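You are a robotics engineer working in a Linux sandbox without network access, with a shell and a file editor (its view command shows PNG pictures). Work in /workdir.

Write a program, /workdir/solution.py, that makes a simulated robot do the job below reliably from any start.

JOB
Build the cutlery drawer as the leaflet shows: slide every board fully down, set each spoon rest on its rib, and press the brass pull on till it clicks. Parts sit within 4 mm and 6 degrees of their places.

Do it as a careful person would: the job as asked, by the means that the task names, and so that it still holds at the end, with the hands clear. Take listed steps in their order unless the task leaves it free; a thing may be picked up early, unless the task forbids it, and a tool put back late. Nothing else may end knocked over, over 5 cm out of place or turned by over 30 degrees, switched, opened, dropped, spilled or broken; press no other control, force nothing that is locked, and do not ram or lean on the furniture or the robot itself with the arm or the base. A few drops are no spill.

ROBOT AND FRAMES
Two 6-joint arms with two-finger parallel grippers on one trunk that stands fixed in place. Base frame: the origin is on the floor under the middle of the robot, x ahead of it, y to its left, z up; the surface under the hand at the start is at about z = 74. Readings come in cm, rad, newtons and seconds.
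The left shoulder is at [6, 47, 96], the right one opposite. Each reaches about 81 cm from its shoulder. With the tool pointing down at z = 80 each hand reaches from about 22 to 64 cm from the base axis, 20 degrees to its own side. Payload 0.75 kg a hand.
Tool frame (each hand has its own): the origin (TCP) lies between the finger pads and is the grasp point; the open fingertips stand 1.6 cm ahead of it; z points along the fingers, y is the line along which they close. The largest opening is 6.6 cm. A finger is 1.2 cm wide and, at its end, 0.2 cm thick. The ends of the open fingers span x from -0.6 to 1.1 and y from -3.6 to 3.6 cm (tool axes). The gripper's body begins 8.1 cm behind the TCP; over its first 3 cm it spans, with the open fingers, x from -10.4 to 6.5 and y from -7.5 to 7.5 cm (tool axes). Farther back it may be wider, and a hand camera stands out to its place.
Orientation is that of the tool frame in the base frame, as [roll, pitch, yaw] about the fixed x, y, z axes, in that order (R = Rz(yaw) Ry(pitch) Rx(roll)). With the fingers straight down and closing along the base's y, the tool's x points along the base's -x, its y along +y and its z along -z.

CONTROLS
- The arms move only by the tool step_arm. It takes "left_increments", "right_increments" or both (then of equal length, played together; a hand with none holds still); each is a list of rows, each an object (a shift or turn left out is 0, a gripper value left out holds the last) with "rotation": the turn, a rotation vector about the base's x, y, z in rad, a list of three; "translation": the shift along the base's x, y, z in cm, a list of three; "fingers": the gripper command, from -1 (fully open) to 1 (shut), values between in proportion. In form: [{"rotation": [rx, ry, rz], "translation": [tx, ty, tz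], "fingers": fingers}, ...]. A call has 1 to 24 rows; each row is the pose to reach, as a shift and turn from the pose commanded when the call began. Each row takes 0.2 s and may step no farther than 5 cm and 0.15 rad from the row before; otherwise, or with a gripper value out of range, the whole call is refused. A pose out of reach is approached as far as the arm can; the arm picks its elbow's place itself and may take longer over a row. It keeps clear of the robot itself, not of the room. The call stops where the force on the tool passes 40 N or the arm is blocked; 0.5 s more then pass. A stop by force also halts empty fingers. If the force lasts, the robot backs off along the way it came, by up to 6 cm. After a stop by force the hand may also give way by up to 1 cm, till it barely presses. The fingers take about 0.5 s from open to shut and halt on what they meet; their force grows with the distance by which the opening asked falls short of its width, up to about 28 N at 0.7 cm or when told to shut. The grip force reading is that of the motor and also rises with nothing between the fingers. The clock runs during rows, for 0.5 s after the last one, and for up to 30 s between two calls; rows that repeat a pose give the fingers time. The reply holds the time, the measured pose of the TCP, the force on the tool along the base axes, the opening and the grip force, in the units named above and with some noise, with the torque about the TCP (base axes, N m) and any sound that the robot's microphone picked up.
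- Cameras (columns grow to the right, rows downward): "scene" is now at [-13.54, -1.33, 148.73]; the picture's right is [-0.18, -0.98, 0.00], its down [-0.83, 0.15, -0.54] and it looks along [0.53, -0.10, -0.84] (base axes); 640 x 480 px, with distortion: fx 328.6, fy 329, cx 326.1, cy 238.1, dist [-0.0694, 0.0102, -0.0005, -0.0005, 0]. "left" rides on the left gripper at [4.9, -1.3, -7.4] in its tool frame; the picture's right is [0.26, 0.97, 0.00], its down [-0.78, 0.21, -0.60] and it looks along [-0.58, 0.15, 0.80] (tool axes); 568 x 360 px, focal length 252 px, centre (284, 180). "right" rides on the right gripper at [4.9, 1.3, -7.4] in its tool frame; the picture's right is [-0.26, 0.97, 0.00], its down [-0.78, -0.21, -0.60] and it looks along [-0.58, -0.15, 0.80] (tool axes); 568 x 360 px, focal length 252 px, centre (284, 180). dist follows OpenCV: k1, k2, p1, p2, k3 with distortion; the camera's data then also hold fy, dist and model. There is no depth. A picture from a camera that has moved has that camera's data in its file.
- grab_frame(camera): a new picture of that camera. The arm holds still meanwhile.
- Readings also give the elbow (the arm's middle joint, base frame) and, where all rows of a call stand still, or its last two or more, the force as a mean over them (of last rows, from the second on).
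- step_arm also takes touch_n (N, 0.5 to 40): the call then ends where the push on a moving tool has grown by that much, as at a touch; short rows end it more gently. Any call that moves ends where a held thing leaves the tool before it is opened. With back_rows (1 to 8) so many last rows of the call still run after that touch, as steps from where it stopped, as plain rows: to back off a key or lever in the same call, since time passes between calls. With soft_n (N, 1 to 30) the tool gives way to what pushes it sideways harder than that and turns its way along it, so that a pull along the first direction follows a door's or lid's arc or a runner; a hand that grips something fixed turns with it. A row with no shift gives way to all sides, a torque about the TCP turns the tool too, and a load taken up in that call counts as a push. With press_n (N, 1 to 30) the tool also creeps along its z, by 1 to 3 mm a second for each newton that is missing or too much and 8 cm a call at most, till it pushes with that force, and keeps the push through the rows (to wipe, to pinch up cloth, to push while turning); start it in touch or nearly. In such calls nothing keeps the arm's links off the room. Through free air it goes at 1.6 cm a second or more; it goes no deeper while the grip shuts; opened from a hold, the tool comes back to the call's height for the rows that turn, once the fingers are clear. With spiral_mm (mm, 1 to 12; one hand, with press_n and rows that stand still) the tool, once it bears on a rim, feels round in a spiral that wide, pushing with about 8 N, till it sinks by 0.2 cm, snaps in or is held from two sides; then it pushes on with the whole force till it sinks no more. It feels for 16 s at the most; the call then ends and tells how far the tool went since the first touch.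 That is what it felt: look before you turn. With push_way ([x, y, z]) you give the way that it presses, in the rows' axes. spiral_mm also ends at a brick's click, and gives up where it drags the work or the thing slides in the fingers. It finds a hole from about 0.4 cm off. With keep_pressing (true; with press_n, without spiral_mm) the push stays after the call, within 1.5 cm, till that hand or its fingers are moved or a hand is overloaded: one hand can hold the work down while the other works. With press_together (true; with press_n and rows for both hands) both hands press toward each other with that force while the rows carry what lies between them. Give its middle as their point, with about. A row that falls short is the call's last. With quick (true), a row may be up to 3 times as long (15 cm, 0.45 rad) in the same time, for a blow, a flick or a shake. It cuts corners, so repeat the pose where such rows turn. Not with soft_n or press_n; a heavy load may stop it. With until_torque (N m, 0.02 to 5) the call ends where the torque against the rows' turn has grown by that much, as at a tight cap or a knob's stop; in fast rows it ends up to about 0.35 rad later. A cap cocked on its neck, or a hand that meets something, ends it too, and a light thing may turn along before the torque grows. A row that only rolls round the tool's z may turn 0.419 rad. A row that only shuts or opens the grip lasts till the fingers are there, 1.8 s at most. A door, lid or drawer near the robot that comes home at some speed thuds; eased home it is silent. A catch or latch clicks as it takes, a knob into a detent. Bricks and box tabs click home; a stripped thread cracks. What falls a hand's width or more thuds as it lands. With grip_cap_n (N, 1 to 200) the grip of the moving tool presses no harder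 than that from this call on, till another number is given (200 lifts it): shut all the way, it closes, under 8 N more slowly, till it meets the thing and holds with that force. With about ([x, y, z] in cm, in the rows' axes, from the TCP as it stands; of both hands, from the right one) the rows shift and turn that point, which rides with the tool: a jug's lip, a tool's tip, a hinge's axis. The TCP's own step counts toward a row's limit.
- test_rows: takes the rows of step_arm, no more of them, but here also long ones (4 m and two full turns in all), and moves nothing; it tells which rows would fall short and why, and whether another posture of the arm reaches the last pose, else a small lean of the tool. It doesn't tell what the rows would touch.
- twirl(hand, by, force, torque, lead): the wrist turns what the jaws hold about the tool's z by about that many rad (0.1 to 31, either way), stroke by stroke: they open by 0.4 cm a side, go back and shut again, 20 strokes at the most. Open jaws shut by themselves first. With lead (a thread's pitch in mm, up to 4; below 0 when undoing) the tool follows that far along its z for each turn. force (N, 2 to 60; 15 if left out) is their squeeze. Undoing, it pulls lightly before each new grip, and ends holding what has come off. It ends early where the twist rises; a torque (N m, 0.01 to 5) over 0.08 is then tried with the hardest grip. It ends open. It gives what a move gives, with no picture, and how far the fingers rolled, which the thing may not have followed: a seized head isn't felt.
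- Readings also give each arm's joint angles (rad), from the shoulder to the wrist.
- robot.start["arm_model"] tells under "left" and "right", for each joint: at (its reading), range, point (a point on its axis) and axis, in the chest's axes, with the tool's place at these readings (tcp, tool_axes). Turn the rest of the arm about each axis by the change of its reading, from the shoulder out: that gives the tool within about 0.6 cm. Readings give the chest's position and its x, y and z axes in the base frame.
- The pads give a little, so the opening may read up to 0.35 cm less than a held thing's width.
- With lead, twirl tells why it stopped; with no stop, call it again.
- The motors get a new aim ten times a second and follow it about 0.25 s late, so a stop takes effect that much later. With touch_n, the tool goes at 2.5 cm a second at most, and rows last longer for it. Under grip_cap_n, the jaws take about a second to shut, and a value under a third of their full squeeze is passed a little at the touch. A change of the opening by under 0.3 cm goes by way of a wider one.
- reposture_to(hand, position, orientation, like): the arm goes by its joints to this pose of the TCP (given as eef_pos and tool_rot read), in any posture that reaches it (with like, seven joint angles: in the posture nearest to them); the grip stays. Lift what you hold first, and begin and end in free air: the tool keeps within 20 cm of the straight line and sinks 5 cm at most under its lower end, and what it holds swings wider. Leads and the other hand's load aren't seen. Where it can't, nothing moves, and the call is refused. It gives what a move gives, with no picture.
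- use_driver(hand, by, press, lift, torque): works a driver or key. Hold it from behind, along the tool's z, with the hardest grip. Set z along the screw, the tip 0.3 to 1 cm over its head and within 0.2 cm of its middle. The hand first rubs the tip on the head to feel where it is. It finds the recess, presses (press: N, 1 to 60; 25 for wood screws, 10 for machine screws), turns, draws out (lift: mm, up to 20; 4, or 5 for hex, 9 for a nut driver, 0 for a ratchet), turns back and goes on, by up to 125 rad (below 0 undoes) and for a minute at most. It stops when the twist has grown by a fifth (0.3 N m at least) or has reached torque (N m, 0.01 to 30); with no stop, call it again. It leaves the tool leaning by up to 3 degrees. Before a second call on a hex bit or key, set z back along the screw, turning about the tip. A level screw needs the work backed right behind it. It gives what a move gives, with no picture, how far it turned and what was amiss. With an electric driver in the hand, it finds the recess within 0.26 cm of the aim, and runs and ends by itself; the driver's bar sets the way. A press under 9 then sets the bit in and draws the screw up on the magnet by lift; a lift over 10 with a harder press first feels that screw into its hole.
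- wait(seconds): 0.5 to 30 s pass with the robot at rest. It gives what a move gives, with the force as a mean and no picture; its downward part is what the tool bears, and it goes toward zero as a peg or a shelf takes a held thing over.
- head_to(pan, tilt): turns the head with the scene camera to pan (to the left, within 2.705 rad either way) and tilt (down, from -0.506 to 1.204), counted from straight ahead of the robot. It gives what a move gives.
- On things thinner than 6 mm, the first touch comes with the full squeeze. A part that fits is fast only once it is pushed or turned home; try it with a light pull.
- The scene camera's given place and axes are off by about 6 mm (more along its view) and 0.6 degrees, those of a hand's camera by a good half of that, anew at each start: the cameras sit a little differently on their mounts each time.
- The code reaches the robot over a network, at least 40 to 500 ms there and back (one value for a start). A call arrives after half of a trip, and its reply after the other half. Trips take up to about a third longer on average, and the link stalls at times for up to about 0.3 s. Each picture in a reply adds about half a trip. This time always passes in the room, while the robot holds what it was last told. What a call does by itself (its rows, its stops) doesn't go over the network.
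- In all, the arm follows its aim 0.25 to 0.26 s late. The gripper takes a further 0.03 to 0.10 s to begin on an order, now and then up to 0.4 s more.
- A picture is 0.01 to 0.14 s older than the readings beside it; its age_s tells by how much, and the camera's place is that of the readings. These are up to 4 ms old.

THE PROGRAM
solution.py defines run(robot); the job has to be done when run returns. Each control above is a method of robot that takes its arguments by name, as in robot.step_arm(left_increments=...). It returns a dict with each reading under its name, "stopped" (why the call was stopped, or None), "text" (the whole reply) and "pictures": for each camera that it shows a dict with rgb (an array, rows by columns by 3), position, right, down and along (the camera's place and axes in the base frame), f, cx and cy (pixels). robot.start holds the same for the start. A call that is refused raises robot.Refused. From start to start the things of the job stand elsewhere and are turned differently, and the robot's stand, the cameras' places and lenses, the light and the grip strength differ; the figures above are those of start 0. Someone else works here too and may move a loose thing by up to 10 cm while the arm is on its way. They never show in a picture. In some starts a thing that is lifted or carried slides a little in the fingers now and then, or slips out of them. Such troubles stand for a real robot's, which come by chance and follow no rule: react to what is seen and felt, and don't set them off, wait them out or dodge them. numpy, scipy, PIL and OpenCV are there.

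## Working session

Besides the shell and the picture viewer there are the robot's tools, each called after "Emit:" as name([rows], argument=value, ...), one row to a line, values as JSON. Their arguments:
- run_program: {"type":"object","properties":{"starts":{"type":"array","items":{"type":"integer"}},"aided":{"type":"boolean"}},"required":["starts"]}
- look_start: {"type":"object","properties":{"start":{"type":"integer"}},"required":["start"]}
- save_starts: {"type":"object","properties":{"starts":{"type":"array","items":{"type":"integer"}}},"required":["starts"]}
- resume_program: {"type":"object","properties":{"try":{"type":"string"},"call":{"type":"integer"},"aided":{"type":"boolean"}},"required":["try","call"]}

Start 0 reads:
time_s: 0.0
left_eef_pos: [28.76, 2.55, 104.47]
left_tool_rot: [3.121, -0.01, 3.136]
left_force: [0.3, -0.7, -0.2]
left_moment: [0.0, 0.0, -0.03]
left_gripper_width: 6.6
left_gripper_force: 0.1
left_joint angles: [1.098, 0.564, 0.0, 0.798, 0.002, 1.805, 1.091]
left_elbow: [15.75, 28.43, 118.19]
right_eef_pos: [31.57, -35.28, 108.4]
right_tool_rot: [-3.134, -0.016, 3.142]
right_force: [-0.3, 0.5, -0.5]
right_moment: [0.0, -0.03, -0.02]
right_gripper_width: 6.6
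right_gripper_force: 0.0
right_joint angles: [0.429, -0.243, 0.0, 1.752, 0.002, 1.649, 0.428]
right_elbow: [4.67, -47.43, 126.3]
chest position: [0.01, 0.01, 95.99]
chest axes: [[1.0, 0.0, 0.0], [0.0, 1.0, 0.0], [0.0, 0.0, 1.0]]
head pan, tilt: [-0.185, 1.002]
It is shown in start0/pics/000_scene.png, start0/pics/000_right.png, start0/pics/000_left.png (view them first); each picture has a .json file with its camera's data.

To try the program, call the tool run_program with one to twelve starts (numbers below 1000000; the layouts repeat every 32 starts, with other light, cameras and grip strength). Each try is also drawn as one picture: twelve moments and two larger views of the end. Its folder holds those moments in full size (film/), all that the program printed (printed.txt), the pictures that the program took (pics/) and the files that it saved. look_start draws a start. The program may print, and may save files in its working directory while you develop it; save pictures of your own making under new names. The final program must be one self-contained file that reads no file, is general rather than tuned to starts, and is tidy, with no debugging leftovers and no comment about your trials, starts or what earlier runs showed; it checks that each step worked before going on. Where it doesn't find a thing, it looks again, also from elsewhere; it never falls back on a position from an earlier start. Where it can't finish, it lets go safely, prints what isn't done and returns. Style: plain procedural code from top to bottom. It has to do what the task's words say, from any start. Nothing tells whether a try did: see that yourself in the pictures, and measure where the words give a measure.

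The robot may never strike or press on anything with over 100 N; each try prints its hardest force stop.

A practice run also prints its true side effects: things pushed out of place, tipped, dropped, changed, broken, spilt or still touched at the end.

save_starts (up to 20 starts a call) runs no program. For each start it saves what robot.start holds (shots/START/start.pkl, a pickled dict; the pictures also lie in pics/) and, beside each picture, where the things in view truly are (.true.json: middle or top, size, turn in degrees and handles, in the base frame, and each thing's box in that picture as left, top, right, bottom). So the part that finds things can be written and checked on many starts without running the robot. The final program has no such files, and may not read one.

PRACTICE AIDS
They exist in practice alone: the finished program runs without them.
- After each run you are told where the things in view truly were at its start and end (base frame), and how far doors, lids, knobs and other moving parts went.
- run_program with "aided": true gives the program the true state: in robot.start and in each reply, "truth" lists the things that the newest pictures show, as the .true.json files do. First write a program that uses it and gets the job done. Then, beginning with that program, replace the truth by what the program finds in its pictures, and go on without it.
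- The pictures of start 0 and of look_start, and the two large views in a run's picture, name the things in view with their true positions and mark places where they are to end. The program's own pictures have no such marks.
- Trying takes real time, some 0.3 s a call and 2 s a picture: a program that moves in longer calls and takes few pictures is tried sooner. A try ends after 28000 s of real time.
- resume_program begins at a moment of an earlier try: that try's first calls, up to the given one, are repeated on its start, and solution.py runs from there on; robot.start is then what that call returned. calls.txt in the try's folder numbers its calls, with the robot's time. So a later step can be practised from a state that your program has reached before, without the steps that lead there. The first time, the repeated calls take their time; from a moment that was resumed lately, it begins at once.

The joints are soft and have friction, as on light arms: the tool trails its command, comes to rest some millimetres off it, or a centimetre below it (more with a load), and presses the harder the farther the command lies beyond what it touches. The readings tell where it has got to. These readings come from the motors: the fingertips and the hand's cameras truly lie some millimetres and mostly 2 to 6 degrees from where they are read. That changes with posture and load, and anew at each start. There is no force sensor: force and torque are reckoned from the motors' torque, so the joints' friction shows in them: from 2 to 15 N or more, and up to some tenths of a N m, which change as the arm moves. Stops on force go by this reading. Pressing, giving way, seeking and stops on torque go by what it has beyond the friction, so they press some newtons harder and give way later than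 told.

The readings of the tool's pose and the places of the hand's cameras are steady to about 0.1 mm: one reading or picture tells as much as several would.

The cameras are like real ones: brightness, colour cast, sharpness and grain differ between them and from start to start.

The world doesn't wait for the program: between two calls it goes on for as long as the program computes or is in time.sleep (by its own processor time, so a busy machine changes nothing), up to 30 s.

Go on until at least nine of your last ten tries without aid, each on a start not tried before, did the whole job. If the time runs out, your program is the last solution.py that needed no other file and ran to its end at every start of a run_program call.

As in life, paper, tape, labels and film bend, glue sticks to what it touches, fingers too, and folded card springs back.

```bash
cd /workdir; ls -laR . | head -50; cat start0/pics/*.json; nproc; free -g; python3 -c "import cv2, scipy, numpy; print(cv2.__version__, scipy.__version__, numpy.__version__)"
```

```text
.:
total 16
drwxr-xr-x  4 agent agent 4096 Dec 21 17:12 .
drwxr-xr-x 22 root  root  4096 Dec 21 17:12 ..
drwxr-xr-x  2 agent agent 4096 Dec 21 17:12 pics
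drwxr-xr-x  3 agent agent 4096 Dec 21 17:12 start0

./pics:
total 8
drwxr-xr-x 2 agent agent 4096 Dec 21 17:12 .
drwxr-xr-x 4 agent agent 4096 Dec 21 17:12 ..

./start0:
total 12
drwxr-xr-x 3 agent agent 4096 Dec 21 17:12 .
drwxr-xr-x 4 agent agent 4096 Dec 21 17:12 ..
drwxr-xr-x 2 agent agent 4096 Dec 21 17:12 pics

./start0/pics:
total 912
drwxr-xr-x 2 agent agent   4096 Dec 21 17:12 .
drwxr-xr-x 3 agent agent   4096 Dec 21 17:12 ..
-rw-r--r-- 1 agent agent    195 Jan  1  1970 000_left.json
-rw-r--r-- 1 agent agent 256555 Jan  1  1970 000_left.png
-rw-r--r-- 1 agent agent    199 Jan  1  1970 000_right.json
-rw-r--r-- 1 agent agent 259147 Jan  1  1970 000_right.png
-rw-r--r-- 1 agent agent    277 Jan  1  1970 000_scene.json
-rw-r--r-- 1 agent agent 393202 Jan  1  1970 000_scene.png
{"position": [23.92, 1.08, 111.84], "right": [-0.2511, 0.9677, 0.0232], "down": [0.7831, 0.1891, 0.5924], "along": [0.5689, 0.1668, -0.8054], "f": 251.7, "cx": 284.0, "cy": 180.0, "age_s": 0.031}{"position": [26.89, -33.98, 115.88], "right": [0.2544, 0.9671, -0.0094], "down": [0.7855, -0.2009, 0.5854], "along": [0.5642, -0.1563, -0.8107], "f": 251.7, "cx": 284.0, "cy": 180.0, "age_s": 0.039}{"position": [-13.54, -1.33, 148.73], "right": [-0.1833, -0.9831, 0.0], "down": [-0.8286, 0.1545, -0.5381], "along": [0.529, -0.0986, -0.8429], "f": 328.6, "cx": 326.1, "cy": 238.1, "fy": 329.0, "dist": [-0.0694, 0.0102, -0.0005, -0.0005, 0], "model": "radial", "age_s": 0.024}2
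               total        used        free      shared  buff/cache   available
Mem:               3           0           3           0           0           3
Swap:              0           0           0
4.12.0 1.16.1 2.3.5
```

View /workdir/start0/pics/000_scene.png

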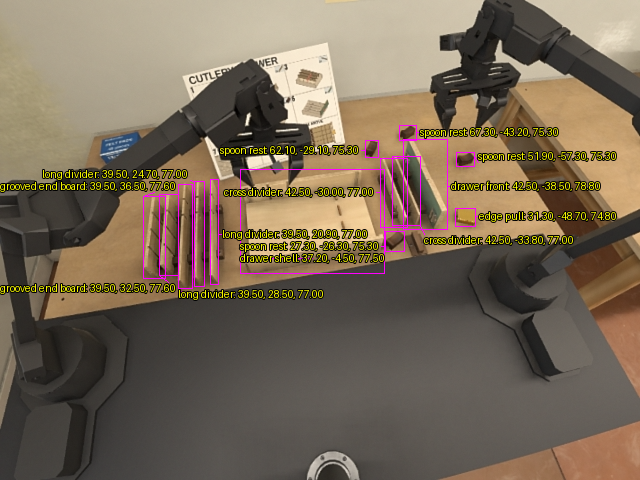

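View /workdir/start0/pics/000_right.png

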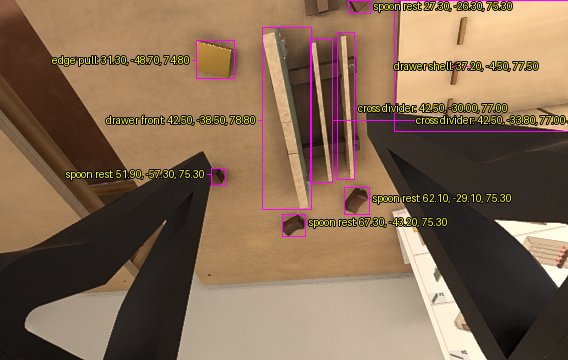

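View /workdir/start0/pics/000_left.png

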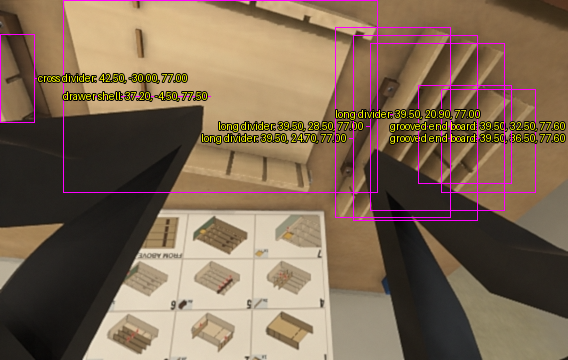

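Emit:
save_starts(starts=[0,1,2,3,4,5,6,7,8,9,10,11])

```text
shots/0: start.pkl, pics/000_scene.true.json, pics/000_right.true.json, pics/000_left.true.json
shots/1: start.pkl, pics/000_scene.true.json, pics/000_right.true.json, pics/000_left.true.json
shots/2: start.pkl, pics/000_scene.true.json, pics/000_right.true.json, pics/000_left.true.json
shots/3: start.pkl, pics/000_scene.true.json, pics/000_right.true.json, pics/000_left.true.json
shots/4: start.pkl, pics/000_scene.true.json, pics/000_right.true.json, pics/000_left.true.json
shots/5: start.pkl, pics/000_scene.true.json, pics/000_right.true.json, pics/000_left.true.json
shots/6: start.pkl, pics/000_scene.true.json, pics/000_right.true.json, pics/000_left.true.json
shots/7: start.pkl, pics/000_scene.true.json, pics/000_right.true.json, pics/000_left.true.json
shots/8: start.pkl, pics/000_scene.true.json, pics/000_right.true.json, pics/000_left.true.json
shots/9: start.pkl, pics/000_scene.true.json, pics/000_right.true.json, pics/000_left.true.json
shots/10: start.pkl, pics/000_scene.true.json, pics/000_right.true.json, pics/000_left.true.json
shots/11: start.pkl, pics/000_scene.true.json, pics/000_right.true.json, pics/000_left.true.json
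```

Emit:
look_start(start=1)

```text
time_s: 0.0
left_eef_pos: [35.17, 1.21, 95.94]
left_tool_rot: [3.121, -0.014, 3.136]
left_force: [-0.4, -0.6, 0.5]
left_moment: [-0.01, 0.0, 0.06]
left_gripper_width: 6.6
left_gripper_force: 0.2
left_joint angles: [1.004, 0.754, 0.0, 0.747, 0.002, 1.667, 0.997]
left_elbow: [19.17, 25.92, 113.83]
right_eef_pos: [36.0, -32.32, 105.99]
right_tool_rot: [-3.133, -0.017, -3.138]
right_force: [0.2, 1.0, -0.8]
right_moment: [0.02, -0.03, -0.03]
right_gripper_width: 6.59
right_gripper_force: 0.1
right_joint angles: [0.456, -0.072, 0.0, 1.656, 0.0, 1.578, 0.452]
right_elbow: [9.53, -45.2, 126.42]
chest position: [0.01, 0.0, 96.0]
chest axes: [[1.0, 0.0, 0.0], [0.0, 1.0, 0.0], [0.0, 0.0, 1.0]]
head pan, tilt: [-0.206, 1.049]
pictures: runs/002_start1/pics/000_scene.png, runs/002_start1/pics/000_right.png, runs/002_start1/pics/000_left.png
```

```bash
cd /workdir; ls -R shots/0 runs; cat shots/0/pics/000_scene.true.json; echo; python3 -c "
import pickle
d=pickle.load(open('shots/0/start.pkl','rb'))
for k,v in d.items():
    if k=='pictures':
        for c,p in v.items(): print(c,{a:(b if a!='rgb' else b.shape) for a,b in p.items()})
    else: print(k,':',v)
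"
```

```text
runs:
002_start1

runs/002_start1:
pics

runs/002_start1/pics:
000_left.json
000_left.png
000_right.json
000_right.png
000_scene.json
000_scene.png

shots/0:
pics
start.pkl

shots/0/pics:
000_left.json
000_left.png
000_left.true.json
000_right.json
000_right.png
000_right.true.json
000_scene.json
000_scene.png
000_scene.true.json
{"time_s": 0.0, "things": [{"name": "drawer shell", "centre": [37.2, -4.5, 77.5], "size": [34.8, 23.8, 7.0], "yaw": 90.0, "tilt": 0, "foot_top_z": [74.0, 81.0], "box": [240, 169, 384, 273]}, {"name": "grooved end board", "centre": [39.5, 36.5, 77.6], "size": [0.9, 22.0, 6.1], "yaw": -90.0, "tilt": 0, "foot_top_z": [74.6, 80.7], "box": [143, 196, 165, 278]}, {"name": "grooved end board", "centre": [39.5, 32.5, 77.6], "size": [0.9, 22.0, 6.1], "yaw": -90.0, "tilt": 0, "foot_top_z": [74.6, 80.7], "box": [159, 194, 178, 275]}, {"name": "long divider", "centre": [39.5, 28.5, 77.0], "size": [30.9, 0.6, 4.8], "yaw": 0.0, "tilt": 0, "foot_top_z": [74.6, 79.4], "box": [178, 184, 192, 288]}, {"name": "long divider", "centre": [39.5, 24.7, 77.0], "size": [30.9, 0.6, 4.8], "yaw": 0.0, "tilt": 0, "foot_top_z": [74.6, 79.4], "box": [194, 181, 204, 286]}, {"name": "long divider", "centre": [39.5, 20.9, 77.0], "size": [30.9, 0.6, 4.8], "yaw": 0.0, "tilt": 0, "foot_top_z": [74.6, 79.4], "box": [210, 179, 218, 284]}, {"name": "cross divider", "centre": [42.5, -30.0, 77.0], "size": [0.6, 22.0, 4.8], "yaw": -90.0, "tilt": 0, "foot_top_z": [74.6, 79.4], "box": [380, 158, 407, 227]}, {"name": "cross divider", "centre": [42.5, -33.8, 77.0], "size": [0.6, 22.0, 4.8], "yaw": -90.0, "tilt": 0, "foot_top_z": [74.6, 79.4], "box": [392, 156, 420, 225]}, {"name": "spoon rest", "centre": [51.9, -57.3, 75.3], "size": [2.4, 4.6, 2.6], "yaw": -171.0, "tilt": 0, "foot_top_z":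 [74.0, 76.6], "box": [456, 152, 474, 166]}, {"name": "spoon rest", "centre": [67.3, -43.2, 75.3], "size": [2.4, 4.6, 2.6], "yaw": 27.0, "tilt": 0, "foot_top_z": [74.0, 76.6], "box": [399, 125, 416, 140]}, {"name": "spoon rest", "centre": [62.1, -29.1, 75.3], "size": [2.4, 4.6, 2.6], "yaw": 55.0, "tilt": 0, "foot_top_z": [74.0, 76.6], "box": [365, 140, 378, 157]}, {"name": "spoon rest", "centre": [27.3, -26.3, 75.3], "size": [2.4, 4.6, 2.6], "yaw": 30.0, "tilt": 0, "foot_top_z": [74.0, 76.6], "box": [385, 231, 404, 251]}, {"name": "drawer front", "centre": [42.5, -38.5, 78.8], "size": [2.1, 26.8, 8.4], "yaw": -90.0, "tilt": 0, "foot_top_z": [74.6, 83.0], "box": [403, 139, 447, 229]}, {"name": "edge pull", "centre": [31.3, -48.7, 74.8], "size": [4.0, 5.0, 1.6], "yaw": -25.0, "tilt": 0, "foot_top_z": [74.0, 75.6], "box": [455, 208, 475, 226]}]}
stopped : None
text : time_s: 0.0
left_eef_pos: [28.76, 2.55, 104.47]
left_tool_rot: [3.121, -0.01, 3.136]
left_force: [0.3, -0.7, -0.2]
left_moment: [0.0, 0.0, -0.03]
left_gripper_width: 6.6
left_gripper_force: 0.1
left_joint angles: [1.098, 0.564, 0.0, 0.798, 0.002, 1.805, 1.091]
left_elbow: [15.75, 28.43, 118.19]
right_eef_pos: [31.57, -35.28, 108.4]
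right_tool_rot: [-3.134, -0.016, 3.142]
right_force: [-0.3, 0.5, -0.5]
right_moment: [0.0, -0.03, -0.02]
right_gripper_width: 6.6
right_gripper_force: 0.0
right_joint angles: [0.429, -0.243, 0.0, 1.752, 0.002, 1.649, 0.428]
right_elbow: [4.67, -47.43, 126.3]
chest position: [0.01, 0.01, 95.99]
chest axes: [[1.0, 0.0, 0.0], [0.0, 1.0, 0.0], [0.0, 0.0, 1.0]]
head pan, tilt: [-0.185, 1.002]
time_s : 0.0
left_eef_pos : [28.76, 2.55, 104.47]
left_tool_rot : [3.121, -0.01, 3.136]
left_force : [0.3, -0.7, -0.2]
left_moment : [0.0, 0.0, -0.03]
left_gripper_width : 6.6
left_gripper_force : 0.1
left_joint angles : [1.098, 0.564, 0.0, 0.798, 0.002, 1.805, 1.091]
left_elbow : [15.75, 28.43, 118.19]
right_eef_pos : [31.57, -35.28, 108.4]
right_tool_rot : [-3.134, -0.016, 3.142]
right_force : [-0.3, 0.5, -0.5]
right_moment : [0.0, -0.03, -0.02]
right_gripper_width : 6.6
right_gripper_force : 0.0
right_joint angles : [0.429, -0.243, 0.0, 1.752, 0.002, 1.649, 0.428]
right_elbow : [4.67, -47.43, 126.3]
chest position : [0.01, 0.01, 95.99]
chest axes : [[1.0, 0.0, 0.0], [0.0, 1.0, 0.0], [0.0, 0.0, 1.0]]
head pan, tilt : [-0.185, 1.002]
scene {'position': array([-13.54,  -1.33, 148.73]), 'right': array([-0.1833, -0.9831,  0.    ]), 'down': array([-0.8286,  0.1545, -0.5381]), 'along': array([ 0.529 , -0.0986, -0.8429]), 'f': 328.6, 'cx': 326.1, 'cy': 238.1, 'fy': 329.0, 'dist': array([-0.0694,  0.0102, -0.0005, -0.0005,  0.    ]), 'model': 'radial', 'age_s': 0.024, 'rgb': (480, 640, 3)}
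right {'position': array([ 26.89, -33.98, 115.88]), 'right': array([ 0.2544,  0.9671, -0.0094]), 'down': array([ 0.7855, -0.2009,  0.5854]), 'along': array([ 0.5642, -0.1563, -0.8107]), 'f': 251.7, 'cx': 284.0, 'cy': 180.0, 'age_s': 0.039, 'rgb': (360, 568, 3)}
left {'position': array([ 23.92,   1.08, 111.84]), 'right': array([-0.2511,  0.9677,  0.0232]), 'down': array([0.7831, 0.1891, 0.5924]), 'along': array([ 0.5689,  0.1668, -0.8054]), 'f': 251.7, 'cx': 284.0, 'cy': 180.0, 'age_s': 0.031, 'rgb': (360, 568, 3)}
arm_model : {'left': {'at': [1.09729, 0.56357, 0.0, 0.79727, 0.00122, 1.80432, 1.09101], 'range': [[-3.05433, 3.05433], [-1.81514, 1.22173], [0.0, 0.0], [0.03491, 3.10669], [-3.05433, 3.05433], [-1.8326, 2.19911], [-3.05433, 3.05433]], 'point': [[6.0, 47.0, -4.81], [6.0, 47.0, 0.0], [6.0, 47.0, 0.0], [15.6, 28.26, 22.18], [24.53, 10.85, 26.35], [28.99, 2.14, 28.43], [28.86, 2.36, 17.96]], 'axis': [[0.0, 0.0, -1.0], [0.89, 0.4561, 0.0], [0.0, 0.0, 0.0], [0.89, 0.4561, 0.0], [-0.446, 0.8704, -0.2084], [0.8901, 0.4558, -0.0012], [0.0118, -0.0205, 0.9997]], 'slides': [False, False, False, False, False, False, False], 'tcp': [28.76, 2.55, 8.46], 'tool_axes': [[-0.9999, 0.0055, 0.0112], [0.0058, 0.9998, 0.0204], [-0.011, 0.0205, -0.9997]]}, 'right': {'at': [0.429, -0.24312, 0.0, 1.75283, 0.0014, 1.64986, 0.42778], 'range': [[-3.05433, 3.05433], [-1.81514, 1.22173], [0.0, 0.0], [0.03491, 3.10669], [-3.05433, 3.05433], [-1.8326, 2.19911], [-3.05433, 3.05433]], 'point': [[6.0, -47.0, -4.8], [6.0, -47.0, 0.0], [6.0, -47.0, 0.0], [4.69, -47.6, 30.55], [22.84, -39.29, 31.77], [31.92, -35.14, 32.38], [31.74, -35.21, 21.91]], 'axis': [[0.0, 0.0, 1.0], [-0.416, 0.9093, 0.0], [0.0, 0.0, 0.0], [-0.416, 0.9093, 0.0], [0.9077, 0.4153, 0.061], [-0.4161, 0.9093, 0.0014], [-0.0169,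 -0.0062, -0.9998]], 'slides': [False, False, False, False, False, False, False], 'tcp': [31.59, -35.27, 12.41], 'tool_axes': [[-0.9999, -0.0005, 0.0161], [-0.0006, 1.0, -0.0062], [-0.0161, -0.0062, -0.9999]]}}
```

View /workdir/runs/002_start1/pics/000_scene.png

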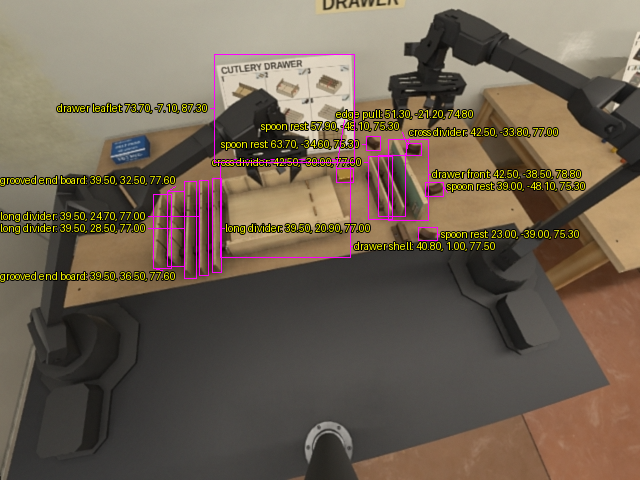

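Emit:
save_starts(starts=[12,13,14,15,16,17,18,19,20,21,22,23,24,25,26,27,28,29,30,31])

```text
shots/12: start.pkl, pics/000_scene.true.json, pics/000_right.true.json, pics/000_left.true.json
shots/13: start.pkl, pics/000_scene.true.json, pics/000_right.true.json, pics/000_left.true.json
shots/14: start.pkl, pics/000_scene.true.json, pics/000_right.true.json, pics/000_left.true.json
shots/15: start.pkl, pics/000_scene.true.json, pics/000_right.true.json, pics/000_left.true.json
shots/16: start.pkl, pics/000_scene.true.json, pics/000_right.true.json, pics/000_left.true.json
shots/17: start.pkl, pics/000_scene.true.json, pics/000_right.true.json, pics/000_left.true.json
shots/18: start.pkl, pics/000_scene.true.json, pics/000_right.true.json, pics/000_left.true.json
shots/19: start.pkl, pics/000_scene.true.json, pics/000_right.true.json, pics/000_left.true.json
shots/20: start.pkl, pics/000_scene.true.json, pics/000_right.true.json, pics/000_left.true.json
shots/21: start.pkl, pics/000_scene.true.json, pics/000_right.true.json, pics/000_left.true.json
shots/22: start.pkl, pics/000_scene.true.json, pics/000_right.true.json, pics/000_left.true.json
shots/23: start.pkl, pics/000_scene.true.json, pics/000_right.true.json, pics/000_left.true.json
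shots/24: start.pkl, pics/000_scene.true.json, pics/000_right.true.json, pics/000_left.true.json
shots/25: start.pkl, pics/000_scene.true.json, pics/000_right.true.json, pics/000_left.true.json
shots/26: start.pkl, pics/000_scene.true.json, pics/000_right.true.json, pics/000_left.true.json
shots/27: start.pkl, pics/000_scene.true.json, pics/000_right.true.json, pics/000_left.true.json
shots/28: start.pkl, pics/000_scene.true.json, pics/000_right.true.json, pics/000_left.true.json
shots/29: start.pkl, pics/000_scene.true.json, pics/000_right.true.json, pics/000_left.true.json
shots/30: start.pkl, pics/000_scene.true.json, pics/000_right.true.json, pics/000_left.true.json
shots/31: start.pkl, pics/000_scene.true.json, pics/000_right.true.json, pics/000_left.true.json
```

```bash
cd /workdir; python3 -c "
import json,glob
for s in range(32):
    th={}
    for c in ['scene','left','right']:
        try: d=json.load(open(f'shots/{s}/pics/000_{c}.true.json'))
        except: continue
        for t in d['things']: th[(t['name'],tuple(t['centre']))]=t
    print('---',s)
    for k,t in th.items():
        if s<2 or t['name'] not in ('grooved end board','long divider','cross divider'):
            print('  ',t['name'],t['centre'],t['size'] if s<2 or t['name'] in('drawer shell',) else '',t['yaw'],t['tilt'] or '', [k for k in t if k not in ('name','centre','size','yaw','tilt','foot_top_z','box')] or '')
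"
```

```text
--- 0
   drawer shell [37.2, -4.5, 77.5] [34.8, 23.8, 7.0] 90.0  
   grooved end board [39.5, 36.5, 77.6] [0.9, 22.0, 6.1] -90.0  
   grooved end board [39.5, 32.5, 77.6] [0.9, 22.0, 6.1] -90.0  
   long divider [39.5, 28.5, 77.0] [30.9, 0.6, 4.8] 0.0  
   long divider [39.5, 24.7, 77.0] [30.9, 0.6, 4.8] 0.0  
   long divider [39.5, 20.9, 77.0] [30.9, 0.6, 4.8] 0.0  
   cross divider [42.5, -30.0, 77.0] [0.6, 22.0, 4.8] -90.0  
   cross divider [42.5, -33.8, 77.0] [0.6, 22.0, 4.8] -90.0  
   spoon rest [51.9, -57.3, 75.3] [2.4, 4.6, 2.6] -171.0  
   spoon rest [67.3, -43.2, 75.3] [2.4, 4.6, 2.6] 27.0  
   spoon rest [62.1, -29.1, 75.3] [2.4, 4.6, 2.6] 55.0  
   spoon rest [27.3, -26.3, 75.3] [2.4, 4.6, 2.6] 30.0  
   drawer front [42.5, -38.5, 78.8] [2.1, 26.8, 8.4] -90.0  
   edge pull [31.3, -48.7, 74.8] [4.0, 5.0, 1.6] -25.0  
--- 1
   drawer shell [40.8, 1.0, 77.5] [34.8, 23.8, 7.0] 92.0  
   grooved end board [39.5, 36.5, 77.6] [0.9, 22.0, 6.1] -90.0  
   grooved end board [39.5, 32.5, 77.6] [0.9, 22.0, 6.1] -90.0  
   long divider [39.5, 28.5, 77.0] [30.9, 0.6, 4.8] 0.0  
   long divider [39.5, 24.7, 77.0] [30.9, 0.6, 4.8] 0.0  
   long divider [39.5, 20.9, 77.0] [30.9, 0.6, 4.8] 0.0  
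   cross divider [42.5, -30.0, 77.0] [0.6, 22.0, 4.8] -90.0  
   cross divider [42.5, -33.8, 77.0] [0.6, 22.0, 4.8] -90.0  
   spoon rest [63.7, -34.6, 75.3] [2.4, 4.6, 2.6] 120.0  
   spoon rest [57.9, -48.1, 75.3] [2.4, 4.6, 2.6] 152.0  
   spoon rest [23.0, -39.0, 75.3] [2.4, 4.6, 2.6] -40.0  
   spoon rest [39.0, -48.1, 75.3] [2.4, 4.6, 2.6] -171.0  
   drawer front [42.5, -38.5, 78.8] [2.1, 26.8, 8.4] -90.0  
   edge pull [51.3, -21.2, 74.8] [4.0, 5.0, 1.6] -1.0  
   drawer leaflet [73.7, -7.1, 87.3] [42.0, 19.3, 26.5] -94.0  
--- 2
   drawer shell [41.5, -4.3, 77.5] [34.8, 23.8, 7.0] -92.0  
   spoon rest [32.4, -45.0, 75.3]  157.0  
   spoon rest [31.1, -38.4, 75.3]  7.0  
   spoon rest [23.4, -45.0, 75.3]  178.0  
   spoon rest [62.0, -15.0, 75.3]  -149.0  
   drawer front [61.8, -36.6, 78.2]  173.0  
   edge pull [52.3, -47.3, 74.8]  -165.0  
   drawer leaflet [77.0, -14.3, 87.3]  -87.0  
--- 3
   drawer shell [35.9, -2.8, 77.5] [34.8, 23.8, 7.0] -94.0  
   spoon rest [28.3, -51.6, 75.3]  5.0  
   spoon rest [55.9, -19.4, 75.3]  -50.0  
   spoon rest [40.1, -46.4, 75.3]  164.0  
   spoon rest [53.9, -50.6, 75.3]  -123.0  
   drawer front [64.0, -42.7, 78.2]  -4.0  
   edge pull [57.6, -26.9, 74.8]  -15.0  
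   drawer leaflet [74.0, 2.9, 87.3]  -90.0  
--- 4
   drawer shell [44.8, -2.1, 77.5] [34.8, 23.8, 7.0] -94.0  
   spoon rest [35.2, -45.6, 75.3]  -64.0  
   spoon rest [64.6, -37.0, 75.3]  83.0  
   spoon rest [34.7, -58.6, 75.3]  130.0  
   spoon rest [52.7, -49.6, 75.3]  -45.0  
   drawer front [42.5, -38.5, 78.8]  -90.0  
   edge pull [24.2, -21.4, 74.8]  -129.0  
   drawer leaflet [73.8, -3.6, 87.3]  -99.0  
--- 5
   drawer shell [47.0, -2.7, 77.5] [34.8, 23.8, 7.0] -88.0  
   spoon rest [28.8, -42.2, 75.3]  178.0  
   spoon rest [40.8, -45.5, 75.3]  -9.0  
   spoon rest [47.0, -59.2, 75.3]  -96.0  
   spoon rest [47.0, -43.7, 75.3]  28.0  
   drawer front [56.5, -43.0, 78.2]  -179.0  
   edge pull [24.6, -16.2, 74.8]  169.0  
   drawer leaflet [73.8, -9.3, 87.3]  -94.0  
--- 6
   drawer shell [40.8, 2.2, 77.5] [34.8, 23.8, 7.0] -172.0  
   spoon rest [52.1, -44.0, 75.3]  -125.0  
   spoon rest [30.8, -17.5, 75.3]  -114.0  
   spoon rest [43.3, -51.7, 75.3]  -172.0  
   spoon rest [62.6, -42.0, 75.3]  -134.0  
   drawer front [42.5, -38.5, 78.8]  -90.0  
   edge pull [47.5, -21.6, 74.8]  104.0  
--- 7
   drawer shell [34.8, -0.8, 77.5] [34.8, 23.8, 7.0] -100.0  
   spoon rest [35.1, -56.5, 75.3]  -173.0  
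   spoon rest [55.3, -47.6, 75.3]  -76.0  
   spoon rest [29.9, -49.9, 75.3]  -121.0  
   spoon rest [48.2, -47.6, 75.3]  18.0  
   drawer front [42.5, -38.5, 78.8]  -90.0  
   edge pull [29.2, -24.7, 74.8]  -26.0  
   drawer leaflet [76.0, -2.7, 87.3]  -88.0  
--- 8
   drawer shell [51.3, -5.0, 77.5] [34.8, 23.8, 7.0] 90.0  
   spoon rest [67.0, -48.5, 75.3]  -99.0  
   spoon rest [38.3, -49.6, 75.3]  -63.0  
   spoon rest [59.9, -44.8, 75.3]  101.0  
   spoon rest [58.9, -54.9, 75.3]  -152.0  
   drawer front [52.5, -38.5, 78.8]  -90.0  
   edge pull [47.0, -46.6, 74.8]  -1.0  
--- 9
   drawer shell [42.6, -2.9, 77.5] [34.8, 23.8, 7.0] -115.0  
   spoon rest [33.0, -55.6, 75.3]  45.0  
   spoon rest [36.1, -46.3, 75.3]  -84.0  
   spoon rest [51.0, -43.2, 75.3]  70.0  
   spoon rest [49.1, -55.3, 75.3]  57.0  
   drawer front [42.5, -38.5, 78.8]  -90.0  
   edge pull [28.9, -44.3, 74.8]  49.0  
   drawer leaflet [76.0, 1.0, 87.3]  -95.0  
--- 10
   drawer shell [50.8, -0.3, 77.5] [34.8, 23.8, 7.0] -88.0  
   spoon rest [28.3, -49.5, 75.3]  -146.0  
   spoon rest [35.5, -49.7, 75.3]  121.0  
   spoon rest [66.1, -40.0, 75.3]  110.0  
   spoon rest [43.9, -47.8, 75.3]  62.0  
   drawer front [42.5, -38.5, 78.8]  -90.0  
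   edge pull [25.5, -33.0, 75.8]  -90.0 4 
--- 11
   drawer shell [41.4, -7.0, 77.5] [34.8, 23.8, 7.0] 19.0  
   spoon rest [22.6, -46.0, 75.3]  -26.0  
   spoon rest [42.0, -48.6, 75.3]  138.0  
   spoon rest [64.4, -32.2, 75.3]  158.0  
   spoon rest [49.4, -44.3, 75.3]  -76.0  
   drawer front [42.5, -38.5, 78.8]  -90.0  
   edge pull [33.8, -48.3, 74.8]  94.0  
--- 12
   drawer shell [45.7, -9.8, 77.5] [34.8, 23.8, 7.0] -84.0  
   spoon rest [30.6, -48.0, 75.3]  2.0  
   spoon rest [56.7, -45.6, 75.3]  -20.0  
   spoon rest [29.9, -39.0, 75.3]  62.0  
   spoon rest [68.2, -30.1, 75.3]  -164.0  
   drawer front [35.6, -54.6, 78.2]  -87.0  
   edge pull [27.1, -18.2, 74.8]  -111.0  
   drawer leaflet [73.8, 7.7, 87.3]  -92.0  
--- 13
   drawer shell [44.0, -3.1, 77.5] [34.8, 23.8, 7.0] -94.0  
   spoon rest [24.2, -49.1, 75.3]  -110.0  
   spoon rest [51.5, -47.7, 75.3]  -92.0  
   spoon rest [38.8, -46.5, 75.3]  -168.0  
   spoon rest [32.8, -43.6, 75.3]  -170.0  
   drawer front [42.5, -38.5, 78.8]  -90.0  
   edge pull [37.4, -56.9, 74.8]  149.0  
--- 14
   drawer shell [37.2, -2.6, 77.5] [34.8, 23.8, 7.0] -95.0  
   spoon rest [33.3, -25.0, 75.3]  -117.0  
   spoon rest [66.6, -36.0, 75.3]  86.0  
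   spoon rest [48.8, -45.6, 75.3]  99.0  
   spoon rest [58.8, -17.9, 75.3]  -23.0  
   drawer front [42.5, -38.5, 78.8]  -90.0  
   edge pull [40.2, -53.6, 74.8]  -28.0  
--- 15
   drawer shell [42.5, 4.5, 77.5] [34.8, 23.8, 7.0] -2.0  
   spoon rest [41.9, -19.9, 75.3]  -121.0  
   spoon rest [29.3, -54.2, 75.3]  119.0  
   spoon rest [54.9, -17.3, 75.3]  -158.0  
   spoon rest [40.8, -13.6, 75.3]  -9.0  
   drawer front [53.1, -49.0, 78.2]  102.0  
   edge pull [26.9, -13.2, 74.8]  158.0  
--- 16
   drawer shell [55.1, -2.0, 77.5] [34.8, 23.8, 7.0] -81.0  
   spoon rest [36.7, -24.8, 75.3]  1.0  
   spoon rest [35.7, -51.2, 75.3]  51.0  
   spoon rest [58.4, -53.7, 75.3]  -103.0  
   spoon rest [37.5, -43.2, 75.3]  -56.0  
   drawer front [57.6, -47.0, 76.0]  -91.0 76 
   edge pull [47.2, -52.4, 74.8]  -64.0  
--- 17
   drawer shell [44.2, -4.1, 77.5] [34.8, 23.8, 7.0] 103.0  
   spoon rest [33.7, -47.2, 75.3]  31.0  
   spoon rest [40.2, -46.8, 75.3]  -35.0  
   spoon rest [65.0, -36.2, 75.3]  6.0  
   spoon rest [60.6, -45.6, 75.3]  163.0  
   drawer front [42.5, -38.5, 78.8]  -90.0  
   edge pull [25.5, -33.0, 75.8]  -90.0 4 
   drawer leaflet [75.0, -9.7, 87.3]  -100.0  
--- 18
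   drawer shell [40.3, -3.5, 77.5] [34.8, 23.8, 7.0] -95.0  
   spoon rest [35.4, -49.1, 75.3]  175.0  
   spoon rest [63.2, -36.5, 75.3]  -59.0  
   spoon rest [61.4, -25.5, 75.3]  102.0  
   spoon rest [42.9, -51.0, 75.3]  160.0  
   drawer front [42.5, -38.5, 78.8]  -90.0  
   edge pull [26.2, -28.0, 75.0]  174.0 22 
   drawer leaflet [76.5, -5.9, 87.3]  -87.0  
--- 19
   drawer shell [52.8, -2.2, 77.5] [34.8, 23.8, 7.0] 124.0  
   spoon rest [33.1, -41.8, 75.3]  -137.0  
   spoon rest [35.9, -27.6, 75.3]  -116.0  
   spoon rest [69.1, -36.9, 75.3]  167.0  
   spoon rest [56.4, -48.2, 75.3]  -3.0  
   drawer front [52.5, -38.5, 78.8]  -90.0  
   edge pull [39.6, -56.9, 74.8]  -48.0  
--- 20
   drawer shell [41.4, -2.5, 77.5] [34.8, 23.8, 7.0] -1.0  
   spoon rest [36.8, -61.6, 75.3]  -46.0  
   spoon rest [44.2, -51.1, 75.3]  154.0  
   spoon rest [64.0, -24.8, 75.3]  -165.0  
   spoon rest [60.9, -46.5, 75.3]  -142.0  
   drawer front [42.5, -38.5, 78.8]  -90.0  
   edge pull [37.3, -54.4, 74.8]  -118.0  
--- 21
   drawer shell [46.1, -2.1, 77.5] [34.8, 23.8, 7.0] -96.0  
   spoon rest [43.1, -49.5, 75.3]  -153.0  
   spoon rest [59.0, -28.3, 75.3]  62.0  
   spoon rest [30.8, -51.1, 75.3]  94.0  
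   spoon rest [39.7, -23.8, 75.3]  -85.0  
   drawer front [42.5, -38.5, 78.8]  -90.0  
   edge pull [25.5, -33.0, 75.8]  -90.0 4 
   drawer leaflet [73.5, 5.9, 87.3]  -85.0  
--- 22
   drawer shell [36.6, -2.0, 77.5] [34.8, 23.8, 7.0] -97.0  
   spoon rest [54.2, -48.1, 75.3]  81.0  
   spoon rest [53.1, -57.1, 75.3]  57.0  
   spoon rest [30.3, -53.3, 75.3]  61.0  
   spoon rest [56.4, -22.5, 75.3]  -109.0  
   drawer front [42.5, -38.5, 78.8]  -90.0  
   edge pull [30.6, -25.4, 74.8]  -165.0  
   drawer leaflet [72.9, 4.8, 87.3]  -91.0  
--- 23
   drawer shell [36.4, -2.6, 77.5] [34.8, 23.8, 7.0] -99.0  
   spoon rest [34.6, -48.2, 75.3]  27.0  
   spoon rest [66.0, -33.3, 75.3]  159.0  
   spoon rest [39.6, -58.7, 75.3]  109.0  
   spoon rest [56.1, -45.4, 75.3]  73.0  
   drawer front [42.5, -38.5, 78.8]  -90.0  
   edge pull [25.5, -33.0, 75.8]  -90.0 4 
   drawer leaflet [67.9, 2.1, 87.3]  -95.0  
--- 24
   drawer shell [40.0, -0.1, 77.5] [34.8, 23.8, 7.0] 6.0  
   spoon rest [40.1, -56.7, 75.3]  -51.0  
   spoon rest [53.1, -48.0, 75.3]  -3.0  
   spoon rest [30.0, -55.5, 75.3]  57.0  
   spoon rest [44.4, -47.3, 75.3]  99.0  
   drawer front [42.5, -38.5, 78.8]  -90.0  
   edge pull [35.6, -46.2, 74.8]  11.0  
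   drawer leaflet [74.2, -4.1, 87.3]  -81.0  
--- 25
   drawer shell [43.6, 2.7, 77.5] [34.8, 23.8, 7.0] -173.0  
   spoon rest [68.5, -37.7, 75.3]  12.0  
   spoon rest [31.6, -45.6, 75.3]  -133.0  
   spoon rest [29.8, -17.4, 75.3]  -104.0  
   spoon rest [50.0, -20.0, 75.3]  -31.0  
   drawer front [47.5, -38.5, 78.8]  -90.0  
   edge pull [48.0, -60.6, 74.8]  -103.0  
--- 26
   drawer shell [42.2, 7.0, 77.5] [34.8, 23.8, 7.0] 180.0  
   spoon rest [26.5, -11.6, 75.3]  13.0  
   spoon rest [37.4, -11.4, 75.3]  143.0  
   spoon rest [28.4, -24.4, 75.3]  -119.0  
   spoon rest [66.6, -45.2, 75.3]  -71.0  
   drawer front [60.0, -27.7, 78.2]  -175.0  
   edge pull [25.0, -42.4, 74.8]  -95.0  
--- 27
   drawer shell [50.2, -3.8, 77.5] [34.8, 23.8, 7.0] -92.0  
   spoon rest [48.2, -53.3, 75.3]  -92.0  
   spoon rest [58.6, -48.4, 75.3]  -72.0  
   spoon rest [68.4, -21.7, 75.3]  16.0  
   spoon rest [69.0, -55.0, 75.3]  -137.0  
   drawer front [52.5, -38.5, 78.8]  -90.0  
   edge pull [37.7, -25.6, 74.8]  -88.0  
--- 28
   drawer shell [46.0, -2.6, 77.5] [34.8, 23.8, 7.0] -88.0  
   spoon rest [27.3, -57.3, 75.3]  -137.0  
   spoon rest [59.4, -25.3, 75.3]  -121.0  
   spoon rest [45.8, -55.6, 75.3]  -134.0  
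   spoon rest [36.0, -52.7, 75.3]  -24.0  
   drawer front [42.5, -38.5, 78.8]  -90.0  
   edge pull [45.4, -45.4, 74.8]  169.0  
   drawer leaflet [75.8, -9.0, 87.3]  -87.0  
--- 29
   drawer shell [40.8, -7.0, 77.5] [34.8, 23.8, 7.0] 113.0  
   spoon rest [63.2, -25.3, 75.3]  175.0  
   spoon rest [58.3, -33.3, 75.3]  -126.0  
   spoon rest [51.6, -53.6, 75.3]  32.0  
   spoon rest [34.1, -56.0, 75.3]  146.0  
   drawer front [42.5, -38.5, 78.8]  -90.0  
   edge pull [25.5, -33.0, 75.8]  -90.0 4 
   drawer leaflet [71.8, 5.4, 87.3]  -84.0  
--- 30
   drawer shell [42.2, -5.5, 77.5] [34.8, 23.8, 7.0] -180.0  
   spoon rest [34.7, -48.0, 75.3]  11.0  
   spoon rest [38.5, -23.5, 75.3]  -144.0  
   spoon rest [60.9, -20.4, 75.3]  85.0  
   spoon rest [24.5, -22.1, 75.3]  45.0  
   drawer front [46.9, -49.8, 78.4]  -178.0 1 
   edge pull [51.4, -22.8, 74.8]  -16.0  
   drawer leaflet [76.3, -9.0, 87.3]  -93.0  
--- 31
   drawer shell [45.4, -2.4, 77.5] [34.8, 23.8, 7.0] 172.0  
   spoon rest [31.3, -54.7, 75.3]  123.0  
   spoon rest [46.7, -56.4, 75.3]  15.0  
   spoon rest [50.4, -21.7, 75.3]  21.0  
   spoon rest [33.9, -24.2, 75.3]  -86.0  
   drawer front [47.5, -38.5, 78.8]  -90.0  
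   edge pull [37.5, -44.6, 74.8]  79.0  
```

```bash
cd /workdir; python3 -c "
import json,glob
for s in range(32):
    th={}
    for c in ['scene','left','right']:
        try: d=json.load(open(f'shots/{s}/pics/000_{c}.true.json'))
        except: continue
        for t in d['things']: th[(t['name'],tuple(t['centre']))]=t
    print('---',s, ' '.join(f\"{t['name'][:1]}{t['centre']}{int(t['yaw'])}{'/T'+str(t['tilt']) if t['tilt'] else ''}\".replace(' ','') for t in th.values() if t['name'] in ('grooved end board','long divider','cross divider')))
    for t in th.values():
        if t['name'] not in ('grooved end board','long divider','cross divider','drawer shell','spoon rest','drawer front','edge pull','drawer leaflet'): print('     OTHER',t)
"
cat > /workdir/mont.py <<'E'
import sys, cv2, numpy as np
def mont(files,out,cols=2,crop=None,scale=1.0,labels=None):
    ims=[]
    for i,f in enumerate(files):
        im=cv2.imread(f) if isinstance(f,str) else f
        if crop: im=im[crop[1]:crop[3],crop[0]:crop[2]]
        im=cv2.resize(im,None,fx=scale,fy=scale,interpolation=cv2.INTER_CUBIC)
        cv2.putText(im,str(labels[i] if labels else i),(4,16),0,0.55,(0,255,255),2)
        ims.append(im)
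    h=max(i.shape[0] for i in ims); w=max(i.shape[1] for i in ims)
    rows=(len(ims)+cols-1)//cols
    M=np.zeros((rows*h,cols*w,3),np.uint8)
    for i,im in enumerate(ims):
        M[(i//cols)*h:(i//cols)*h+im.shape[0],(i%cols)*w:(i%cols)*w+im.shape[1]]=im
    cv2.imwrite(out,M)
E
mkdir -p v; python3 -c "
from mont import *
for k in range(4):
    mont([f'shots/{s}/pics/000_scene.png' for s in range(8*k,8*k+8)],f'v/m{k}.png',2,(60,40,580,320),1.5,list(range(8*k,8*k+8)))
"
```

```text
--- 0 g[39.5,36.5,77.6]-90 g[39.5,32.5,77.6]-90 l[39.5,28.5,77.0]0 l[39.5,24.7,77.0]0 l[39.5,20.9,77.0]0 c[42.5,-30.0,77.0]-90 c[42.5,-33.8,77.0]-90
--- 1 g[39.5,36.5,77.6]-90 g[39.5,32.5,77.6]-90 l[39.5,28.5,77.0]0 l[39.5,24.7,77.0]0 l[39.5,20.9,77.0]0 c[42.5,-30.0,77.0]-90 c[42.5,-33.8,77.0]-90
--- 2 g[39.5,36.5,77.6]-90 g[39.5,32.5,77.6]-90 l[39.5,28.5,77.0]0 l[39.5,24.7,77.0]0 l[39.5,20.9,77.0]0 c[42.5,-30.0,77.0]-90 c[42.5,-33.8,77.0]-90
--- 3 g[39.5,36.5,77.6]-90 g[39.5,32.5,77.6]-90 l[39.5,28.5,77.0]0 l[39.5,24.7,77.0]0 l[39.5,20.9,77.0]0 c[42.5,-30.0,77.0]-90 c[42.5,-33.8,77.0]-90
--- 4 g[39.5,36.5,77.6]-90 g[39.5,32.5,77.6]-90 l[39.5,28.5,77.0]0 l[39.5,24.7,77.0]0 l[39.5,20.9,77.0]0 c[42.5,-30.0,77.0]-90 c[42.5,-33.8,77.0]-90
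--- 5 g[39.5,36.5,77.6]-90 g[39.5,32.5,77.6]-90 l[39.5,28.5,77.0]0 l[39.5,24.7,77.0]0 l[39.5,20.9,77.0]0 c[42.5,-30.0,77.0]-90 c[42.5,-33.8,77.0]-90
--- 6 g[39.5,36.5,77.6]-90 g[39.5,32.5,77.6]-90 l[39.5,28.5,77.0]0 l[39.5,24.7,77.0]0 l[39.5,20.9,77.0]0 c[42.5,-30.0,77.0]-90 c[42.5,-33.8,77.0]-90
--- 7 g[39.5,36.5,77.6]-90 g[39.5,32.5,77.6]-90 l[39.5,28.5,77.0]0 l[39.5,24.7,77.0]0 l[39.5,20.9,77.0]0 c[42.5,-30.0,77.0]-90 c[42.5,-33.8,77.0]-90
--- 8 g[49.5,36.5,77.6]-90 g[49.5,32.5,77.6]-90 l[49.5,28.5,77.0]0 l[49.5,24.7,77.0]0 l[49.5,20.9,77.0]0 c[52.5,-30.0,77.0]-90 c[52.5,-33.8,77.0]-90
--- 9 g[39.5,36.5,77.6]-90 g[39.5,32.5,77.6]-90 l[39.5,28.5,77.0]0 l[39.5,24.7,77.0]0 l[39.5,20.9,77.0]0 c[42.5,-30.0,77.0]-90 c[42.5,-33.8,77.0]-90
--- 10 g[39.5,36.5,77.6]-90 g[39.5,32.5,77.6]-90 l[39.5,28.5,77.0]0 l[39.5,24.7,77.0]0 l[39.5,20.9,77.0]0 c[42.5,-30.0,77.0]-90 c[42.5,-33.8,77.0]-90
--- 11 g[39.5,36.5,77.6]-90 g[39.5,32.5,77.6]-90 l[39.5,28.5,77.0]0 l[39.5,24.7,77.0]0 l[39.5,20.9,77.0]0 c[42.5,-30.0,77.0]-90 c[42.5,-33.8,77.0]-90
--- 12 g[39.5,36.5,77.6]-90 g[39.5,32.5,77.6]-90 l[39.5,28.5,77.0]0 l[39.5,24.7,77.0]0 l[39.5,20.9,77.0]0 c[42.5,-30.0,77.0]-90 c[42.5,-33.8,77.0]-90
--- 13 g[39.5,36.5,77.6]-90 g[39.5,32.5,77.6]-90 l[39.5,28.5,77.0]0 l[39.5,24.7,77.0]0 l[39.5,20.9,77.0]0 c[42.5,-30.0,77.0]-90 c[42.5,-33.8,77.0]-90
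--- 14 g[39.5,36.5,77.6]-90 g[39.5,32.5,77.6]-90 l[39.5,28.5,77.0]0 l[39.5,24.7,77.0]0 l[39.5,20.9,77.0]0 c[42.5,-30.0,77.0]-90 c[42.5,-33.8,77.0]-90
--- 15 g[39.5,36.5,77.6]-90 g[39.5,32.5,77.6]-90 l[39.5,28.5,77.0]0 l[39.5,24.7,77.0]0 l[39.5,20.9,77.0]0 c[42.5,-30.0,77.0]-90 c[42.5,-33.8,77.0]-90
--- 16 g[49.5,36.5,77.6]-90 g[49.5,32.5,77.6]-90 l[49.5,28.5,77.0]0 l[49.5,24.7,77.0]0 l[49.5,20.9,77.0]0 c[52.5,-30.0,77.0]-90 c[52.5,-33.8,77.0]-90
--- 17 g[39.5,36.5,77.6]-90 g[39.5,32.5,77.6]-90 l[39.5,28.5,77.0]0 l[39.5,24.7,77.0]0 l[39.5,20.9,77.0]0 c[42.5,-30.0,77.0]-90 c[42.5,-33.8,77.0]-90
--- 18 g[39.5,36.5,77.6]-90 g[39.5,32.5,77.6]-90 l[39.5,28.5,77.0]0 l[39.5,24.7,77.0]0 l[39.5,20.9,77.0]0 c[42.5,-30.0,77.0]-90 c[42.5,-33.8,77.0]-90
--- 19 g[49.5,36.5,77.6]-90 g[49.5,32.5,77.6]-90 l[49.5,28.5,77.0]0 l[49.5,24.7,77.0]0 l[49.5,20.9,77.0]0 c[52.5,-30.0,77.0]-90 c[52.5,-33.8,77.0]-90
--- 20 g[39.5,36.5,77.6]-90 g[39.5,32.5,77.6]-90 l[39.5,28.5,77.0]0 l[39.5,24.7,77.0]0 l[39.5,20.9,77.0]0 c[42.5,-30.0,77.0]-90 c[42.5,-33.8,77.0]-90
--- 21 g[39.5,36.5,77.6]-90 g[39.5,32.5,77.6]-90 l[39.5,28.5,77.0]0 l[39.5,24.7,77.0]0 l[39.5,20.9,77.0]0 c[42.5,-30.0,77.0]-90 c[42.5,-33.8,77.0]-90
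--- 22 g[39.5,36.5,77.6]-90 g[39.5,32.5,77.6]-90 l[39.5,28.5,77.0]0 l[39.5,24.7,77.0]0 l[39.5,20.9,77.0]0 c[42.5,-30.0,77.0]-90 c[42.5,-33.8,77.0]-90
--- 23 g[39.5,36.5,77.6]-90 g[39.5,32.5,77.6]-90 l[39.5,28.5,77.0]0 l[39.5,24.7,77.0]0 l[39.5,20.9,77.0]0 c[42.5,-30.0,77.0]-90 c[42.5,-33.8,77.0]-90
--- 24 g[39.5,36.5,77.6]-90 g[39.5,32.5,77.6]-90 l[39.5,28.5,77.0]0 l[39.5,24.7,77.0]0 l[39.5,20.9,77.0]0 c[42.5,-30.0,77.0]-90 c[42.5,-33.8,77.0]-90
--- 25 g[44.5,36.5,77.6]-90 g[44.5,32.5,77.6]-90 l[44.5,28.5,77.0]0 l[44.5,24.7,77.0]0 l[44.5,20.9,77.0]0 c[47.5,-30.0,77.0]-90 c[47.5,-33.8,77.0]-90
--- 26 g[39.5,36.5,77.6]-90 g[39.5,32.5,77.6]-90 l[39.5,28.5,77.0]0 l[39.5,24.7,77.0]0 l[39.5,20.9,77.0]0 c[42.5,-30.0,77.0]-90 c[42.5,-33.8,77.0]-90
--- 27 g[49.5,36.5,77.6]-90 g[49.5,32.5,77.6]-90 l[49.5,28.5,77.0]0 l[49.5,24.7,77.0]0 l[49.5,20.9,77.0]0 c[52.5,-30.0,77.0]-90 c[52.5,-33.8,77.0]-90
--- 28 g[39.5,36.5,77.6]-90 g[39.5,32.5,77.6]-90 l[39.5,28.5,77.0]0 l[39.5,24.7,77.0]0 l[39.5,20.9,77.0]0 c[42.5,-30.0,77.0]-90 c[42.5,-33.8,77.0]-90
--- 29 g[39.5,36.5,77.6]-90 g[39.5,32.5,77.6]-90 l[39.5,28.5,77.0]0 l[39.5,24.7,77.0]0 l[39.5,20.9,77.0]0 c[42.5,-30.0,77.0]-90 c[42.5,-33.8,77.0]-90
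--- 30 g[39.5,36.5,77.6]-90 g[39.5,32.5,77.6]-90 l[39.5,28.5,77.0]0 l[39.5,24.7,77.0]0 l[39.5,20.9,77.0]0 c[42.5,-30.0,77.0]-90 c[42.5,-33.8,77.0]-90
--- 31 g[44.5,36.5,77.6]-90 g[44.5,32.5,77.6]-90 l[44.5,28.5,77.0]0 l[44.5,24.7,77.0]0 l[44.5,20.9,77.0]0 c[47.5,-30.0,77.0]-90 c[47.5,-33.8,77.0]-90
```

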